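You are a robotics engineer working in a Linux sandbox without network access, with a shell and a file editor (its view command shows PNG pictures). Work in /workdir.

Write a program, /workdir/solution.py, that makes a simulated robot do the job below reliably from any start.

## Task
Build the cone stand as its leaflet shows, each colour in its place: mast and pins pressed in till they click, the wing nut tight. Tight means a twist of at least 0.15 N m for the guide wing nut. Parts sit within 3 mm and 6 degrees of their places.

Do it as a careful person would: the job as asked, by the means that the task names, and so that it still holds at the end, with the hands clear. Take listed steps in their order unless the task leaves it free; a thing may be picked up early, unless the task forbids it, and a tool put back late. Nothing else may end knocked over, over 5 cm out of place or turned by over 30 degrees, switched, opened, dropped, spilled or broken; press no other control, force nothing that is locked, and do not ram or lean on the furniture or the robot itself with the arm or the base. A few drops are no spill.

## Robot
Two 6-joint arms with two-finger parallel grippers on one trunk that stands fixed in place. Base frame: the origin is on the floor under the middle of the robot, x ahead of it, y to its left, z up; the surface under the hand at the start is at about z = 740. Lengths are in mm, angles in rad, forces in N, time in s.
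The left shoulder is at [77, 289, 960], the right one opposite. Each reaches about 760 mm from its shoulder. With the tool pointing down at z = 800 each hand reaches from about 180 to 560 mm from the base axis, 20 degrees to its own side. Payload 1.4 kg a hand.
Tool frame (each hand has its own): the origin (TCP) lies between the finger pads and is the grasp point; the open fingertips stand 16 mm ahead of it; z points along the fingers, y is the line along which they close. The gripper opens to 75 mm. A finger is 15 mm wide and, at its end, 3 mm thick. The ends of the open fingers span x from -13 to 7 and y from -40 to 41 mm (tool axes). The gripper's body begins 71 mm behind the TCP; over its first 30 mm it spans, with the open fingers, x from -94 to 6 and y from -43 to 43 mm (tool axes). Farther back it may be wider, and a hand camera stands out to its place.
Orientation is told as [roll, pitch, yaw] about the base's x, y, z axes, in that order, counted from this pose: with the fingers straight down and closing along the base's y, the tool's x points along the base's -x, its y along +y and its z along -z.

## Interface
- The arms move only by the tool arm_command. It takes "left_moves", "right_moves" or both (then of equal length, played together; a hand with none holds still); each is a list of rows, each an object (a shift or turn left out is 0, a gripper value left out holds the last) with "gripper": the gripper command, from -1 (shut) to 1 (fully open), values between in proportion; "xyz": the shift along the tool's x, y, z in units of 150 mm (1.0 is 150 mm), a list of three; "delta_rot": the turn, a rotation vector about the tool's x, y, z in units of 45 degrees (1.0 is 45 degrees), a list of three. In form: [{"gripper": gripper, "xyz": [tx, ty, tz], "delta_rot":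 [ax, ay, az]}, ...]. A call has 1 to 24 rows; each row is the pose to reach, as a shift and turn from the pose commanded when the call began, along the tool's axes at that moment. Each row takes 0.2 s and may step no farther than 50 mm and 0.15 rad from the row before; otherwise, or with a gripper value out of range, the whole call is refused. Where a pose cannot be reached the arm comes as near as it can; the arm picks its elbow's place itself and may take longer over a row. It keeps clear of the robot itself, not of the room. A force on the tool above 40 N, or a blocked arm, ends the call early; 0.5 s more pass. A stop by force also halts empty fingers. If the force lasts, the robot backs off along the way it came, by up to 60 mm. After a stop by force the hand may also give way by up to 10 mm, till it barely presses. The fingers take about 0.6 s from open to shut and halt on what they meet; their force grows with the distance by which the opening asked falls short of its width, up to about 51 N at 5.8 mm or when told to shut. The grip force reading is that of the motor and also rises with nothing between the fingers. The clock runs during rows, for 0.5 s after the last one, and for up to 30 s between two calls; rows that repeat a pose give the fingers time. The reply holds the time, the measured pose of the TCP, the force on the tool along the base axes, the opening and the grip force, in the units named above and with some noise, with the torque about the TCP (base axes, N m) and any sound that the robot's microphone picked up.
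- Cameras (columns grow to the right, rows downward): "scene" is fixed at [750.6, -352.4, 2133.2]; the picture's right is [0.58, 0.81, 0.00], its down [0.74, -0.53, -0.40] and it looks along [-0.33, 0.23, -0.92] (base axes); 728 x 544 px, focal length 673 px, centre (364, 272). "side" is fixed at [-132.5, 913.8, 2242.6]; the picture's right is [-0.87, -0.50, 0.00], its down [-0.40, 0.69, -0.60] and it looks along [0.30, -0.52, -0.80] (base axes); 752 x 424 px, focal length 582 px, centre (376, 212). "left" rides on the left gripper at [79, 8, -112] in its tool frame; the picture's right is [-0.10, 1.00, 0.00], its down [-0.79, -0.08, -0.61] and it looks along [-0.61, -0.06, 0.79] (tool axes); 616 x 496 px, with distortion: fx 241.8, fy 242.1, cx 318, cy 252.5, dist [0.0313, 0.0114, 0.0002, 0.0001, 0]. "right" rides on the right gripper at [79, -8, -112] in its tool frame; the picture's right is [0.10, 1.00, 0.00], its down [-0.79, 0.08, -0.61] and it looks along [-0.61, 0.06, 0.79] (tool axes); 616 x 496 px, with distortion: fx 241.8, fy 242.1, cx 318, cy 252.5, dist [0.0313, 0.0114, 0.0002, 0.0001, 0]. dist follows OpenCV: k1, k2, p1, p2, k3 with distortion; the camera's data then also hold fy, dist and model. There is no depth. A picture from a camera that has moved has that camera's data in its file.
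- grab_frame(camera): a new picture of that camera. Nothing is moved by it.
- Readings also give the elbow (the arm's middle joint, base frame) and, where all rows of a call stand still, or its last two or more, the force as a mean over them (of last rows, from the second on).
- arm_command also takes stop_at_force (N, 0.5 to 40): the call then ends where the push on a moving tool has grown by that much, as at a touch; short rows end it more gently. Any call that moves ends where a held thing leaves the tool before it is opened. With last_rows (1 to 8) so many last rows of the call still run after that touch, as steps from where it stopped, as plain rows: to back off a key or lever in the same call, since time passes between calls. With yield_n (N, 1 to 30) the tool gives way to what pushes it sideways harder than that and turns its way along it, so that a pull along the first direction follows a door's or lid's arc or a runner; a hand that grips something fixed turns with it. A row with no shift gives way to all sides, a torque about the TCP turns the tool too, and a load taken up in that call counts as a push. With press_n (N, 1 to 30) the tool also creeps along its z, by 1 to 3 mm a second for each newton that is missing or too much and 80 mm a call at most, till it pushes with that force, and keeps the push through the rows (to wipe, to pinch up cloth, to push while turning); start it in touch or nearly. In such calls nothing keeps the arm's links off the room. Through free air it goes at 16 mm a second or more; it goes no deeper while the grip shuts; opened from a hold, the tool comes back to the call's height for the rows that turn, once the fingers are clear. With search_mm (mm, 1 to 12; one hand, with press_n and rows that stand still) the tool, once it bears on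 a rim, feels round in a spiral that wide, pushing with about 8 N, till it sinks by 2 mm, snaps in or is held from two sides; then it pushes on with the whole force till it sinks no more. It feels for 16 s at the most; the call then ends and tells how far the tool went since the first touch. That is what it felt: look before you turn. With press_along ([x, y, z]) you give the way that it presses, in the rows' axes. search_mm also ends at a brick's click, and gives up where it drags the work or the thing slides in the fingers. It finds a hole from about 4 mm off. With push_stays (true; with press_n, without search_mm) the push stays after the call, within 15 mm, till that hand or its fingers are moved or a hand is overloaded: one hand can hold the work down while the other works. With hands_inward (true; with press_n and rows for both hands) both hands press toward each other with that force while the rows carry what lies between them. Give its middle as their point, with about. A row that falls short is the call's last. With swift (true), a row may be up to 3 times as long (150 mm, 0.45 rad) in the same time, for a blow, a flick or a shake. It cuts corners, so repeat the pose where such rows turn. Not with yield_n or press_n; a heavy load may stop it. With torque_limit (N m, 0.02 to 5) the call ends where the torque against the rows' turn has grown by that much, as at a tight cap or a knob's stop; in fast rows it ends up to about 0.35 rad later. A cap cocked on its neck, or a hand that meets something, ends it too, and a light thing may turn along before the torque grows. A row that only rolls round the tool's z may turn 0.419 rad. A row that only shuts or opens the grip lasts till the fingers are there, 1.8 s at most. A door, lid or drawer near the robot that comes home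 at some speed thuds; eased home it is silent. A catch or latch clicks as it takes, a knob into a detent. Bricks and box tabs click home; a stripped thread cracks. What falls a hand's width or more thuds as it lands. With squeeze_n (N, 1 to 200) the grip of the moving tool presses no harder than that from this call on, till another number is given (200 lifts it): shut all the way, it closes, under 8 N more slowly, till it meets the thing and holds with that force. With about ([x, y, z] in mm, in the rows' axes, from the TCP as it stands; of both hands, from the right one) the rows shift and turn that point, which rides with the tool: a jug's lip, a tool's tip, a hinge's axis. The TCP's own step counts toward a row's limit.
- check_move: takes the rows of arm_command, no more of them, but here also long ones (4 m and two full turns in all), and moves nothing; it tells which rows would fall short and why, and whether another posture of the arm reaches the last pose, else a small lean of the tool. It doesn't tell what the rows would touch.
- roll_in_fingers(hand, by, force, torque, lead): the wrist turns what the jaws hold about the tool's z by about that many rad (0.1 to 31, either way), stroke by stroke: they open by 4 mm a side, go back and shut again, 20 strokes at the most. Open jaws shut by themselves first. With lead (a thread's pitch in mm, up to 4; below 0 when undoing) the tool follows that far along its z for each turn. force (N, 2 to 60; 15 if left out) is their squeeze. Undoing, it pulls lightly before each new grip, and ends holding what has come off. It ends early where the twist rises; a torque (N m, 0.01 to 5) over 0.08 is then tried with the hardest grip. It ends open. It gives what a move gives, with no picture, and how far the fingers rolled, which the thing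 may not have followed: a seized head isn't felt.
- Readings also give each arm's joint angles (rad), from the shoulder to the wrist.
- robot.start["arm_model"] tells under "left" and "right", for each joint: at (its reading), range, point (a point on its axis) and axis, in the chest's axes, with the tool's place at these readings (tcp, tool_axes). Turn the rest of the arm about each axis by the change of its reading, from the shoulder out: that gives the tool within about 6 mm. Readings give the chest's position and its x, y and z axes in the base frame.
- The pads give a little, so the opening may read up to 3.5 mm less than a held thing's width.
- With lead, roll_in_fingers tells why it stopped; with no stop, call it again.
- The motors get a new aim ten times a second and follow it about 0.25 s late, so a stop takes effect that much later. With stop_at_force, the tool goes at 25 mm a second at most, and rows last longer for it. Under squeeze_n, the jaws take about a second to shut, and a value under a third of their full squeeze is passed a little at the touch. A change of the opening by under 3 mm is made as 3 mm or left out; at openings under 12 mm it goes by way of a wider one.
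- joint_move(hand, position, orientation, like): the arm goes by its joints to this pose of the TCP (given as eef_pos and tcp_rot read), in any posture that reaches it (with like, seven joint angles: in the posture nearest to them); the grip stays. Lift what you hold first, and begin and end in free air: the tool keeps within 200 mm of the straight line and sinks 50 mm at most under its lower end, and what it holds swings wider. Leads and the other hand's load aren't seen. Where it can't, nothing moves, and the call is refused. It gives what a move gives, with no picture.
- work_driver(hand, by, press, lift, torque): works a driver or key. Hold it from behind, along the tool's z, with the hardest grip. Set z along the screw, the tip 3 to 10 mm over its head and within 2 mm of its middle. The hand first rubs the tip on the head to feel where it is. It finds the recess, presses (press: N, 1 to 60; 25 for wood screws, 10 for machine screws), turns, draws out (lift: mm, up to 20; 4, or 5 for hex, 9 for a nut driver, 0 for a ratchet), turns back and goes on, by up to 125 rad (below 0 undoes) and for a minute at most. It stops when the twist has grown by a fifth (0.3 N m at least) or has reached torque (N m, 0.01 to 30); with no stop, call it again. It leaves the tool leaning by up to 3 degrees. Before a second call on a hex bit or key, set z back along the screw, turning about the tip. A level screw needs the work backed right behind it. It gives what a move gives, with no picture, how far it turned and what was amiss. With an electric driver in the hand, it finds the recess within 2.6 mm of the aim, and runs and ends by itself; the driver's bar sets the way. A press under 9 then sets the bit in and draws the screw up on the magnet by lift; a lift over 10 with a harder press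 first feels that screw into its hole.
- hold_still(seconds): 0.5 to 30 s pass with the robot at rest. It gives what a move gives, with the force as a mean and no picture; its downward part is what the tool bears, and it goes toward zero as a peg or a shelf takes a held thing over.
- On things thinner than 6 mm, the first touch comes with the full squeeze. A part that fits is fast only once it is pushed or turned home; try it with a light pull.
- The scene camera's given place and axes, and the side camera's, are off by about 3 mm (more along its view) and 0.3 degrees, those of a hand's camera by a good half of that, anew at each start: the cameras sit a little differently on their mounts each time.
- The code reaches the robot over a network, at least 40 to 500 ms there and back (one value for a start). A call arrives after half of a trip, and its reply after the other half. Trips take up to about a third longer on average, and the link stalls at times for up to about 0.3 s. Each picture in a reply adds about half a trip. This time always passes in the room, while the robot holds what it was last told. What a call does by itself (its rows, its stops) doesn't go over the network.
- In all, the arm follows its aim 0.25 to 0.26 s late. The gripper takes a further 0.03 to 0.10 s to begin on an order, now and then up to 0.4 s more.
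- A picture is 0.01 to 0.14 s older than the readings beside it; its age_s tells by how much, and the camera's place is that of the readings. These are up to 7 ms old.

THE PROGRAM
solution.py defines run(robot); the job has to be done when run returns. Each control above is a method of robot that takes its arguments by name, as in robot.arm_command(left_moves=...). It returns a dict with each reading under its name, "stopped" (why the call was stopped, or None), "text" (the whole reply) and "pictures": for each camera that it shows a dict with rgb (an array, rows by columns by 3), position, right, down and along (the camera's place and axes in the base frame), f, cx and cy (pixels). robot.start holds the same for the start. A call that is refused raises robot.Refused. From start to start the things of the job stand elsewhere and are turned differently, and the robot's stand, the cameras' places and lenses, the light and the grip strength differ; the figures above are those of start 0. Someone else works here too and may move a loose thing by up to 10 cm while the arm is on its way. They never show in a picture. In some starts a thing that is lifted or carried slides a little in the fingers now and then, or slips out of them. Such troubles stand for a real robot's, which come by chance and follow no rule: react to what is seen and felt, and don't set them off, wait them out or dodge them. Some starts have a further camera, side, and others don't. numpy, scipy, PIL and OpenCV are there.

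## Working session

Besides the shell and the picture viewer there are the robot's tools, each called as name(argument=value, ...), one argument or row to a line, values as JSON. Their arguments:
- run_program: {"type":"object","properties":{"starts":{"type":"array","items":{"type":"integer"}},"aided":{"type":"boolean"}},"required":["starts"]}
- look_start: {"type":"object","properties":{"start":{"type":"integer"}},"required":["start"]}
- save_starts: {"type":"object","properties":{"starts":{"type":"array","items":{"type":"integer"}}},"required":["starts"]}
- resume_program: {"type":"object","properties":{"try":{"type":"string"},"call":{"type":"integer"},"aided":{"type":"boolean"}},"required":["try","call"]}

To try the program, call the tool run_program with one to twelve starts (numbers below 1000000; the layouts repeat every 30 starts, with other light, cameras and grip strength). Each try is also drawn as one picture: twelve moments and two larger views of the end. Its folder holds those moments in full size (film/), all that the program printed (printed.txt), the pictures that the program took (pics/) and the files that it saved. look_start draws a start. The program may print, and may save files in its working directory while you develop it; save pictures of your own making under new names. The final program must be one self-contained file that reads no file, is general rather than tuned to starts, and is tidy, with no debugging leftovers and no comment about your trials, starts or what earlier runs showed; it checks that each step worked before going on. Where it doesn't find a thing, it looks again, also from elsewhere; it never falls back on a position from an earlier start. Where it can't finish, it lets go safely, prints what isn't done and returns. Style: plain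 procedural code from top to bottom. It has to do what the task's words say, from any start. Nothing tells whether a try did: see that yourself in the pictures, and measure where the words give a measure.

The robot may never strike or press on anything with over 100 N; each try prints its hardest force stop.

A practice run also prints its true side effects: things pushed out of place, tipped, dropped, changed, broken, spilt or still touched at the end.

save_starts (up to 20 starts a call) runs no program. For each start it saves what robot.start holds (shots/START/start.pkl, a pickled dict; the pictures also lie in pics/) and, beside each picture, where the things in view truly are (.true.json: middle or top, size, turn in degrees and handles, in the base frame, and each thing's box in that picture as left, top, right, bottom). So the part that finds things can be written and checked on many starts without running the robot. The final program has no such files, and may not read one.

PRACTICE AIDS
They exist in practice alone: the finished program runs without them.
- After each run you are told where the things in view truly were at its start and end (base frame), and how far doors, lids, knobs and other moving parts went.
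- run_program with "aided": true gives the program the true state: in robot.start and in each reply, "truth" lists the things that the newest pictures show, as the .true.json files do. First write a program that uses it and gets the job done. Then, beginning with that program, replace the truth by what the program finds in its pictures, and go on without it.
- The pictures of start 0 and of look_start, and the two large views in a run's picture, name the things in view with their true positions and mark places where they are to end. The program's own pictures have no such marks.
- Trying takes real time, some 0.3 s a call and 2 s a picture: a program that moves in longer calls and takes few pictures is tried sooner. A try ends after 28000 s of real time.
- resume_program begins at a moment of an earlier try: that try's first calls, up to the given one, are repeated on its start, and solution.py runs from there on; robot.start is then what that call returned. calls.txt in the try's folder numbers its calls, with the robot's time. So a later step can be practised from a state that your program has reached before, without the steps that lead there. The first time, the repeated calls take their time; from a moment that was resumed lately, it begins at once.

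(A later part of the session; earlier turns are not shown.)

```bash
cd /workdir && wc -l src/*.py
```

```text
  161 src/a_geometry.py
  243 src/b_shapes.py
  730 src/c_vision.py
  270 src/d_motion.py
  162 src/e_survey.py
  176 src/f_grasp.py
  298 src/g_job.py
 2040 total
```

```bash
cd /workdir && cat src/a_geometry.py src/b_shapes.py
```

```text
"""Builds the cone stand: mast, collar, pins, dishes, pads, holders, cones, guide, washer and wing nut.

Every part has a small model of its edges. Pictures are fitted to these models in one filter, which also learns
how far each arm truly lies from its readings. Lengths are in mm, angles in rad, poses are 4 x 4 matrices.
"""
import cv2
import numpy as np
from scipy.sparse.csgraph import dijkstra
from scipy.spatial import cKDTree
from scipy.spatial.transform import Rotation

X, Y, Z = 0, 1, 2
DEG = np.pi / 180
TABLE = 740.0
SIDE = {'left': 1.0, 'right': -1.0}
SHOULDER = {'left': (60.0, 300.0, 960.0), 'right': (60.0, -300.0, 960.0)}
OTHER = {'left': 'right', 'right': 'left'}
JOINT_LOW = np.array([-2.583, -1.535, 0.035, -1.535, 0.035, -2.059])
JOINT_HIGH = np.array([3.019, 2.059, 3.054, 1.535, 3.106, 2.059])


class Record:
    """A bundle of named values."""

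    def __init__(self, **fields):
        self.__dict__.update(fields)


class Trouble(Exception):
    """A step did not work out."""


world = Record()


# ---------------------------------------------------------------- poses and arm kinematics

def unit(v):
    return v / np.maximum(np.linalg.norm(v, axis=-1, keepdims=True), 1e-9)


def shift(x=0.0, y=0.0, z=0.0):
    x, y, z = np.broadcast_arrays(x, y, z)
    T = np.zeros(x.shape + (4, 4)) + np.eye(4)
    T[..., X, 3], T[..., Y, 3], T[..., Z, 3] = x, y, z
    return T


def turn(axis, angle):
    i, j = (axis + 1) % 3, (axis + 2) % 3
    T = np.zeros(np.shape(angle) + (4, 4)) + np.eye(4)
    T[..., i, i] = T[..., j, j] = np.cos(angle)
    T[..., j, i] = np.sin(angle)
    T[..., i, j] = -np.sin(angle)
    return T


def inverse(T):
    out = np.zeros(T.shape)
    out[..., :3, :3] = np.swapaxes(T[..., :3, :3], -1, -2)
    out[..., :3, 3] = -(out[..., :3, :3] @ T[..., :3, 3:])[..., 0]
    out[..., 3, 3] = 1
    return out


def apply(T, points):
    """Points (n x 3) moved by one pose or by each of many."""
    return points @ np.swapaxes(T[..., :3, :3], -1, -2) + T[..., None, :3, 3]


def step_pose(step):
    """The pose for a shift and a rotation vector."""
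    T = shift(step[..., 0], step[..., 1], step[..., 2])
    T[..., :3, :3] = Rotation.from_rotvec(step[..., 3:]).as_matrix()
    return T


def pose_step(T):
    return np.concatenate([T[..., :3, 3], Rotation.from_matrix(T[..., :3, :3]).as_rotvec()], -1)


def blend(A, B, shares):
    """Poses on the straight way from A to B."""
    return A @ step_pose(np.multiply.outer(shares, pose_step(inverse(A) @ B)))


def carry_over(T):
    """Turns a small step of a frame into the step of a frame that sits at T in it."""
    R = T[:3, :3].T
    return np.block([[R, R @ np.cross(T[:3, 3], np.eye(3))], [np.zeros((3, 3)), R]])


def tool_pose(place, yaw=0.0, pitch=0.0):
    """Fingers down, pitched forward and then turned about the vertical."""
    return shift(*place) @ turn(Z, yaw) @ turn(Y, np.pi - pitch)


def links(hand, q, shoulder=np.eye(4)):
    """The frames of the six links and of the tool."""
    s = SIDE[hand]
    frames = [shoulder @ turn(Z, -s * q[..., 0])]
    for offset, axis, angle in (((20, 0, 0), Y, q[..., 1]), ((0, 0, 264), Y, q[..., 2]), ((-60, 0, 245), Y, q[..., 3]),
                                ((0, 0, 74), X, -s * q[..., 4]), ((0, 0, 0), Y, q[..., 5]),
                                ((44, -s * 166.3, 0), X, s * np.pi / 2)):
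        T = turn(axis, angle)
        T[..., :3, 3] = offset
        frames.append(frames[-1] @ T)
    return frames


def solve_joints(hand, T):
    """Joint angles for tool poses given in the shoulder's frame, NaN where the arm is too short."""
    s = SIDE[hand]
    wrist = T[..., :3, 3] - 166.3 * T[..., :3, Z] - 44 * T[..., :3, X]
    yaw = np.arctan2(wrist[..., Y], wrist[..., X])
    R = turn(Z, -yaw) @ T
    bend = np.arccos(np.clip(-s * R[..., Y, Z], -1, 1))
    pitch = np.arctan2(R[..., X, Z], R[..., Z, Z])
    R = turn(X, s * bend) @ turn(Y, -pitch) @ R
    out = np.hypot(wrist[..., X], wrist[..., Y]) - 20 - 74 * np.sin(pitch)
    up = wrist[..., Z] - 74 * np.cos(pitch)
    forearm = np.hypot(60, 245)
    cosine = (out ** 2 + up ** 2 - 264 ** 2 - forearm ** 2) / (2 * 264 * forearm)
    fold = np.arccos(np.where(abs(cosine) <= 1, cosine, np.nan))
    shoulder = np.arctan2(out, up) - np.arctan2(forearm * np.sin(fold), 264 + forearm * cosine)
    elbow = fold + np.arctan2(60, 245)
    tilt = (pitch - shoulder - elbow + np.pi) % (2 * np.pi) - np.pi
    return np.stack([-s * yaw, shoulder, elbow, tilt, bend, np.arctan2(-R[..., Z, X], R[..., X, X])], -1)


def joint_room(q):
    """How far the joints stay from their limits and the arm from being stretched out."""
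    room = np.minimum(np.minimum(q - JOINT_LOW, JOINT_HIGH - q).min(-1), 0.4 * (q[..., 2] - 0.35))
    return np.nan_to_num(room, nan=-1.0)


def joint_axes(hand, frames):
    axes = ((0, 0, -SIDE[hand]), (0, 1, 0), (0, 1, 0), (0, 1, 0), (-SIDE[hand], 0, 0), (0, 1, 0))
    return np.stack([T[..., :3, :3] @ axis for T, axis in zip(frames, axes)], -2)


def jacobian(hand, q):
    """The tool's shift and turn, in the shoulder's axes, per radian of each joint."""
    frames = links(hand, q)
    axes = joint_axes(hand, frames)
    levers = frames[6][:3, 3] - np.array([T[:3, 3] for T in frames[:6]])
    return np.vstack([np.cross(axes, levers).T, axes.T])


def weight_torques(hand, q):
    """The torque of the arm's own weight on each joint, in N m."""
    frames = links(hand, q)
    axes = joint_axes(hand, frames)
    torques = np.zeros(q.shape)
    for link, mass, centre in ((1, 1.4, (0, 0, 132)), (2, 1.0, (-55, 0, 120)), (3, 0.45, (0, 0, 60)), (4, 0.4, (0, 0, 0)),
                               (6, 0.65, (-42, 0, -85))):
        place = frames[link][..., :3, :3] @ centre + frames[link][..., :3, 3]
        for j in range(1, min(link + 1, 6)):
            lever = place - frames[j][..., :3, 3]
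            torques[..., j] += 9.8e-3 * mass * (axes[..., j, Y] * lever[..., X] - axes[..., j, X] * lever[..., Y])
    return torques


# ---------------------------------------------------------------- shapes
# An edge sample is (point, step along the edge, normal of one face, normal of the other face).
# A solid is convex: rows of (outward normal, offset), with its corner points beside it.

def line(a, b, normal, other_normal):
    count = int(np.clip(np.linalg.norm(b - a) / 1.5, 3, 50))
    points = a + np.outer((np.arange(count) + 0.5) / count, b - a)
    return np.hstack([points, np.tile(np.r_[(b - a) / count, normal, other_normal], (count, 1))])


def round_about(count):
    angles = np.arange(count) * 2 * np.pi / count
    return np.c_[np.cos(angles), np.sin(angles), 0 * angles]


def circle(radius, z, facing, outward, slope=0.0):
    out = round_about(int(np.clip(4 * radius, 16, 72)))
    along = np.cross((0, 0, 1), out) * 2 * np.pi * radius / len(out)
    return np.hstack([radius * out + (0, 0, z), along, 0 * out + (0, 0, facing), unit(outward * out + (0, 0, slope))])


def piece(edges=(), solids=(), cones=(), paint=()):
    """Paint is a list of (colour, points on the surface with their normals)."""
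    return Record(edges=list(edges), solids=list(solids), cones=list(cones), paint=list(paint))


def prism(outline, y0, y1, colour, hidden=()):
    """An anticlockwise convex outline in (x, z), drawn out along y. Sides listed as hidden have no edges."""
    corners = np.insert(np.array(outline, float), 1, 0, axis=1)
    following = np.roll(corners, -1, 0)
    normals = unit(np.cross((0, 1, 0), following - corners))
    near, far, across = np.array([0, y0, 0.0]), np.array([0, y1, 0.0]), np.array([0, 1.0, 0])
    edges, spots = [], []
    for i, (a, b) in enumerate(zip(corners, following)):
        if i in hidden:
            continue
        edges += [line(a + near, b + near, normals[i], -across), line(a + far, b + far, normals[i], across)]
        if (i - 1) % len(corners) not in hidden:
            edges.append(line(a + near, a + far, normals[i], normals[i - 1]))
        for u in shares(np.linalg.norm(b - a)):
            spots += [np.r_[a + u * (b - a) + near + v * (far - near), normals[i]] for v in shares(y1 - y0)]
        for u in shares(np.linalg.norm(b - a)):
            inner = 0.6 * (a + u * (b - a)) + 0.4 * corners.mean(0)
            spots += [np.r_[inner + near, -across], np.r_[inner + far, across]]
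    planes = np.vstack([np.c_[normals, np.sum(normals * corners, 1)], [0, 1, 0, y1], [0, -1, 0, -y0]])
    return piece(edges, [(planes, np.vstack([corners + near, corners + far]))], paint=[(colour, np.array(spots))])


def shares(length):
    count = int(np.clip(np.sqrt(length / 3), 1, 8))
    return (np.arange(count) + 0.5) / count


def box(x, y, z, colour, hidden=()):
    """Its sides count 0 to 3: bottom, +x, top, -x."""
    return prism([(x[0], z[0]), (x[1], z[0]), (x[1], z[1]), (x[0], z[1])], y[0], y[1], colour, hidden)


def cone(z0, r0, z1, r1, colour, bore=0.0, rims=(-1, 1)):
    slope = (r0 - r1) / (z1 - z0)
    out = round_about(12)
    normals = unit(out + (0, 0, slope))
    planes = np.vstack([np.c_[normals, np.sum(normals * (0.98 * r0 * out + (0, 0, z0)), 1)], [0, 0, 1, z1], [0, 0, -1, -z0]])
    ends = [(z, r, facing) for z, r, facing in ((z0, r0, -1), (z1, r1, 1)) if facing in rims]
    spots = [np.c_[(r0 + u * (r1 - r0)) * out + (0, 0, z0 + u * (z1 - z0)), normals] for u in shares(z1 - z0)]
    spots += [np.c_[(bore + u * (r - bore)) * out + (0, 0, z), 0 * out + (0, 0, facing)]
              for z, r, facing in ends if r - bore > 2 for u in shares(r - bore)]
    return piece([circle(r, z, facing, 1, slope) for z, r, facing in ends],
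                 [(planes, np.vstack([r0 * out + (0, 0, z0), r1 * out + (0, 0, z1)]))], [(z0, r0, z1, r1)],
                 [(colour, np.vstack(spots))])


def round_hole(radius, z, facing=1):
    return piece([circle(radius, z, facing, 0, facing)])


def square_hole(half, z, facing=1):
    corners = np.array([(half, half, z), (-half, half, z), (-half, -half, z), (half, -half, z)])
    return piece([line(corners[i - 1], corners[i], (0, 0, facing), (0, 0, facing)) for i in range(4)])


def moved(T, part):
    R = T[:3, :3].T
    edges = [np.hstack([apply(T, e[:, :3]), e[:, 3:6] @ R, e[:, 6:9] @ R, e[:, 9:] @ R]) for e in part.edges]
    solids = [(np.c_[p[:, :3] @ R, p[:, 3] + p[:, :3] @ R @ T[:3, 3]], apply(T, c)) for p, c in part.solids]
    return piece(edges, solids, paint=[(colour, np.c_[apply(T, s[:, :3]), s[:, 3:] @ R]) for colour, s in part.paint])


def bulk(part):
    """The part only as something that is in the way."""
    return piece(solids=part.solids)


UPRIGHT, UPSIDE_DOWN, LYING, TIPPED = np.eye(4), turn(X, np.pi), turn(X, np.pi / 2), turn(X, 115 * DEG)


def model(*parts, rests=(UPRIGHT,), layings=None, repeats=1, deck=None):
    """Rests are the ways it can lie, layings those in which it is put down, each with those into which it may tip.
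    It looks the same so many times in a turn (0: always). Things may lie on its deck."""
    solids = [solid for part in parts for solid in part.solids]
    corners = np.vstack([c for _, c in solids])
    paint = {}
    for colour, spots in (entry for part in parts for entry in part.paint):
        buried = np.any([(spots[:, :3] @ p[:, :3].T - p[:, 3] + spots[:, 3:] @ p[:, :3].T * 0.3).max(1) < 0 for p, _ in solids], 0)
        paint[colour] = np.vstack([paint.get(colour, np.zeros((0, 6))), spots[~buried]])
    edges = np.vstack([np.zeros((0, 12))] + [e for part in parts for e in part.edges])
    cones = np.array([c for part in parts for c in part.cones]).reshape(-1, 4)
    skin = [corners, edges[::3, :3]]
    skin += [(r0 + u * (r1 - r0)) * round_about(8) + (0, 0, z0 + u * (z1 - z0))
             for z0, r0, z1, r1 in cones for u in np.arange(8, z1 - z0, 8) / (z1 - z0)]
    skin = np.vstack(skin)
    skin = skin[np.sort(np.unique(np.round(skin / 5), axis=0, return_index=True)[1])]
    middle = (corners.min(0) + corners.max(0)) / 2
    return Record(edges=edges, cones=cones, paint=paint, solids=solids, skin=skin, middle=middle,
                  planes=np.vstack([p for p, _ in solids]), firsts=np.cumsum([0] + [len(p) for p, _ in solids[:-1]]),
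                  radius=np.linalg.norm(corners - middle, axis=1).max(), rests=rests, repeats=repeats, deck=deck,
                  layings=layings or [rests[:1]])


PIN_PLACES = (95.0, 0.0, -95.0)
CONE_COLOURS = ('gold', 'blue', 'white')
SOCKET = (75.0, 0.0, 45.0)
MAST_LENGTH = 215.0
TENON_TOP = MAST_LENGTH + 11.7
STUD_TOP = TENON_TOP + 9.5
PIN_TOP = 86.0
WING = [(5.5, 1.8), (17.4, 8.2), (17.3, 17.0), (14.0, 18.4), (10.0, 16.5), (5.5, 4.0)]
FINGER_BACK = [(6, 3.3, 15.5), (6, 7.3, -11), (6, 21.0, -45)]
FINGER_EDGE = [(-3, 0.3, 15.5), (-22, 1.0, -4), (-45, 2.0, -28)]


def spool(colour):
    return model(cone(10, 31.3, 107, 21.6, colour, bore=16), cone(107, 15, 115, 14.7, 'cream', bore=13, rims=(1,)),
                 round_hole(12.3, 115), bulk(cone(0, 27, 10, 27, 'cream')), rests=(UPRIGHT, turn(X, 95.7 * DEG)), repeats=0)


def bands(colour, heights):
    """Spots of paint round the mast, which tell where it ends."""
    return piece(paint=[(colour, np.vstack([np.c_[5 * round_about(4) + (0, 0, z), round_about(4)] for z in heights]))])


def halo(half_x, half_y, z):
    """Spots round a metal part that are not of it, so that the edge of something larger is not taken for it."""
    ring = round_about(16) * (half_x, half_y, 0) + (0, 0, z)
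    return piece(paint=[('not steel', np.vstack([np.c_[ring, 0 * ring + (0, 0, facing)] for facing in (1, -1)]))])


def finger():
    edges = [line(np.array(a, float), np.array(b, float), (1, 0, 0), (0, 0, -1))
             for track in (FINGER_BACK, FINGER_EDGE, [FINGER_BACK[0], FINGER_EDGE[0]]) for a, b in zip(track, track[1:])]
    return model(piece(edges), bulk(box((0, 1), (2, 3), (0, 1), 'black')))


def table():
    """Counted from its near left corner."""
    corner, up = np.zeros(3), (0, 0, 1)
    spots = [(u, -9, 0, *up) for u in np.arange(20, 800, 40)] + [(9, -u, 0, *up) for u in np.arange(20, 800, 40)]
    return model(piece([line(corner, np.array(end), up, up) for end in ((830.0, 0, 0), (0, -830.0, 0))], paint=[('table', np.array(spots))]),
                 bulk(box((0, 830), (-1300, 0), (-30, 0), 'table')))


MODELS = {
    'table': table(),
    'leaflet': model(prism([(0, 0), (3, -2), (161, 256), (158, 258)], -205, 205, 'paper'),
                     bulk(prism([(0, 0), (190, 0), (150, 240)], -205, 205, 'paper'))),
    'board': model(box((-150, 150), (-105, 105), (0, 8), 'wood'), box((120, 150), (-100, 100), (8, 22), 'wood', hidden=(0,)),
                   *[bulk(moved(shift(-30, y), cone(8, 8, 23, 8, 'wood'))) for y in (-72, 0, 72)],
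                   bulk(moved(shift(-110), cone(8, 4, 22, 3, 'wood'))), deck=(150, 105, 8)),
    'rack': model(*[box((-57, 57), (y - 5, y + 5), (0, 12), 'wood') for y in (-75, 0, 75)],
                  *[box((37, 49), y, (0, 12), 'wood') for y in ((-70, -5), (5, 70))], deck=(57, 80, 12)),
    'base': model(box((-40, 40), (-145, 145), (0, 20), 'base'), box((40, 100), (-40, 40), (0, 10), 'base', hidden=(3,)),
                  box((63, 87), (-12, 12), (10, 45), 'base'), moved(shift(75), square_hole(5.2, 45)),
                  *[moved(shift(0, y), round_hole(3.1, 20)) for y in PIN_PLACES], deck=(40, 145, 20)),
    'mast': model(box((-4.95, 4.95), (-4.95, 4.95), (0, MAST_LENGTH), 'cream'),
                  box((-3.4, 3.4), (-3.4, 3.4), (MAST_LENGTH, TENON_TOP), 'steel', hidden=(0,)),
                  cone(TENON_TOP, 2.4, STUD_TOP, 2.4, 'steel', rims=(1,)),
                  bands('cream', (2, 5, MAST_LENGTH - 5, MAST_LENGTH - 2)),
                  bands('not cream', (-5, -2, MAST_LENGTH + 2, MAST_LENGTH + 5)), rests=(LYING,), repeats=4),
    'collar': model(box((-13, 13), (-13, 13), (0, 14), 'black'), square_hole(5.5, 14), square_hole(5.5, 0, -1),
                    rests=(UPRIGHT, LYING), layings=[[UPRIGHT], [LYING]], repeats=4),
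    'pin': model(cone(0, 9, 8, 9, 'steel', bore=3), cone(8, 2.9, PIN_TOP - 1, 2.9, 'steel', rims=(1,)),
                 bulk(cone(-12, 2.9, 0, 2.9, 'steel')), rests=(turn(X, 94 * DEG),), repeats=0),
    'dish': model(round_hole(43, 9), cone(4, 8.7, 16, 8.7, 'cream', bore=3.2, rims=(1,)), round_hole(3.2, 16),
                  piece(paint=cone(0, 36, 4, 36, 'cream', bore=9).paint), bulk(cone(0, 36, 4, 39, 'cream')),
                  *[bulk(moved(turn(Z, a), box((37, 42), (-17, 17), (4, 9), 'cream'))) for a in np.arange(8) * np.pi / 4],
                  rests=(UPRIGHT, turn(X, 170 * DEG)), repeats=0),
    'pad': model(cone(0, 27.7, 6, 27.7, 'red', bore=9.85), round_hole(9.85, 6), round_hole(9.85, 0, -1), repeats=0),
    'holder': model(cone(0, 22.5, 45.5, 17.5, 'green', bore=3.4, rims=(-1,)), cone(45.5, 17.5, 50, 14.1, 'green', bore=3.4, rims=(1,)),
                    round_hole(3.4, 50), round_hole(3.4, 0, -1),
                    rests=(UPRIGHT, turn(X, 97 * DEG), UPSIDE_DOWN), repeats=0),
    'gold': spool('gold'), 'blue': spool('blue'), 'white': spool('white'),
    'guide': model(box((-82, -68), (-108, 108), (0, 8), 'cream'), box((-68, -10), (-6, 6), (0, 8), 'cream', hidden=(1, 3)),
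                   box((-10, 10), (-10, 10), (0, 12), 'cream'), square_hole(3.65, 12), square_hole(3.65, 0, -1),
                   *[moved(shift(-75, y), round_hole(4.7, 8)) for y in PIN_PLACES]),
    'washer': model(cone(0, 9, 2, 9, 'brass', bore=3, rims=(1,)), round_hole(3, 2), repeats=0),
    'nut': model(cone(0, 7.1, 8.2, 7.1, 'chrome', bore=3.1), round_hole(3.1, 0, -1), round_hole(3.1, 8.2),
                 *[moved(turn(Z, a), prism(WING, -2.25, 2.25, 'chrome', hidden=(5,))) for a in (0, np.pi)],
                 halo(23, 15, 0), moved(shift(z=10) @ LYING, halo(24, 17, 0)), repeats=2,
                 layings=[[UPRIGHT], [LYING, TIPPED]],
                 rests=(LYING, UPRIGHT, TIPPED, UPSIDE_DOWN, *LYING @ turn(Z, np.array([-16, -8, 8, 16]) * DEG))),
    'finger': finger(),
    'trunk': model(bulk(box((-80, 160), (-427, 427), (795, 856), 'black')), bulk(box((-90, -5), (-42, 42), (850, 1900), 'black'))),
    'neighbours': model(bulk(box((20, 900), (12, 400), (0, 295), 'paper'))),
}


# ---------------------------------------------------------------- the arms as balls (x, y, z, radius)

def row_of_balls(a, b, radius, count):
    return np.c_[np.linspace(a, b, count), np.full(count, radius)]


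def finger_balls():
    rows = []
    for z, radius in ((14.3, 1.7), (10, 2), (5, 2.4), (-1, 2.8), (-8, 3.3), (-16, 4.3), (-26, 6), (-38, 8), (-52, 10)):
        far = np.interp(z, (-48, -40, -28, 16), (-90, -60, -45, -3)) + radius
        y = np.interp(z, (-48, -11, 16), (22.5, 7.4, 3.4)) - radius
        rows.append(row_of_balls((6 - radius, y, z), (far, y, z), radius, int(np.ceil((6 - far) / (2.4 * radius)))))
    return np.vstack(rows)


FINGER_BALLS = finger_balls()
HAND_BALLS = np.vstack([row_of_balls((-82, y, -75), (-6, y, -75), 14, 5) for y in (-30, -10, 10, 30)]
                       + [row_of_balls((-44, 0, -105), (-44, 0, -185), 34, 4), [(-84, 0, -98, 22)],
                          row_of_balls((-5, -4, -122), (62, -7, -122), 8, 7), row_of_balls((82, -18, -122), (82, 2, -122), 17, 3)])
COLUMN = np.outer((-90, -45, 0), (0, 0, 1.0))
LINK_BALLS = {1: row_of_balls((0, 0, 60), (0, 0, 264), 44, 5),
              2: np.vstack([[(-30, 0, 10, 52)], row_of_balls((-60, 0, 50), (-60, 0, 200), 44, 4), [(-60, 0, 245, 52)]]),
              3: np.array([(-35, 0, 35, 42), (-55, 0, 74, 38), (-82, 0, 74, 38)], float)}


def hand_balls(hand, opening):
    """The fingers, then the rest of the hand, in the tool's frame."""
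    one = FINGER_BALLS + (0, opening / 2, 0, 0)
    return np.vstack([one, one * (1, -1, 1, 1), HAND_BALLS * (1, -SIDE[hand], 1, 1)])


def arm_balls(frames):
    """Centres and radii of the balls that stand for the links."""
    return (np.concatenate([apply(frames[link], balls[:, :3]) for link, balls in LINK_BALLS.items()], -2),
            np.concatenate([balls[:, 3] for balls in LINK_BALLS.values()]))
```

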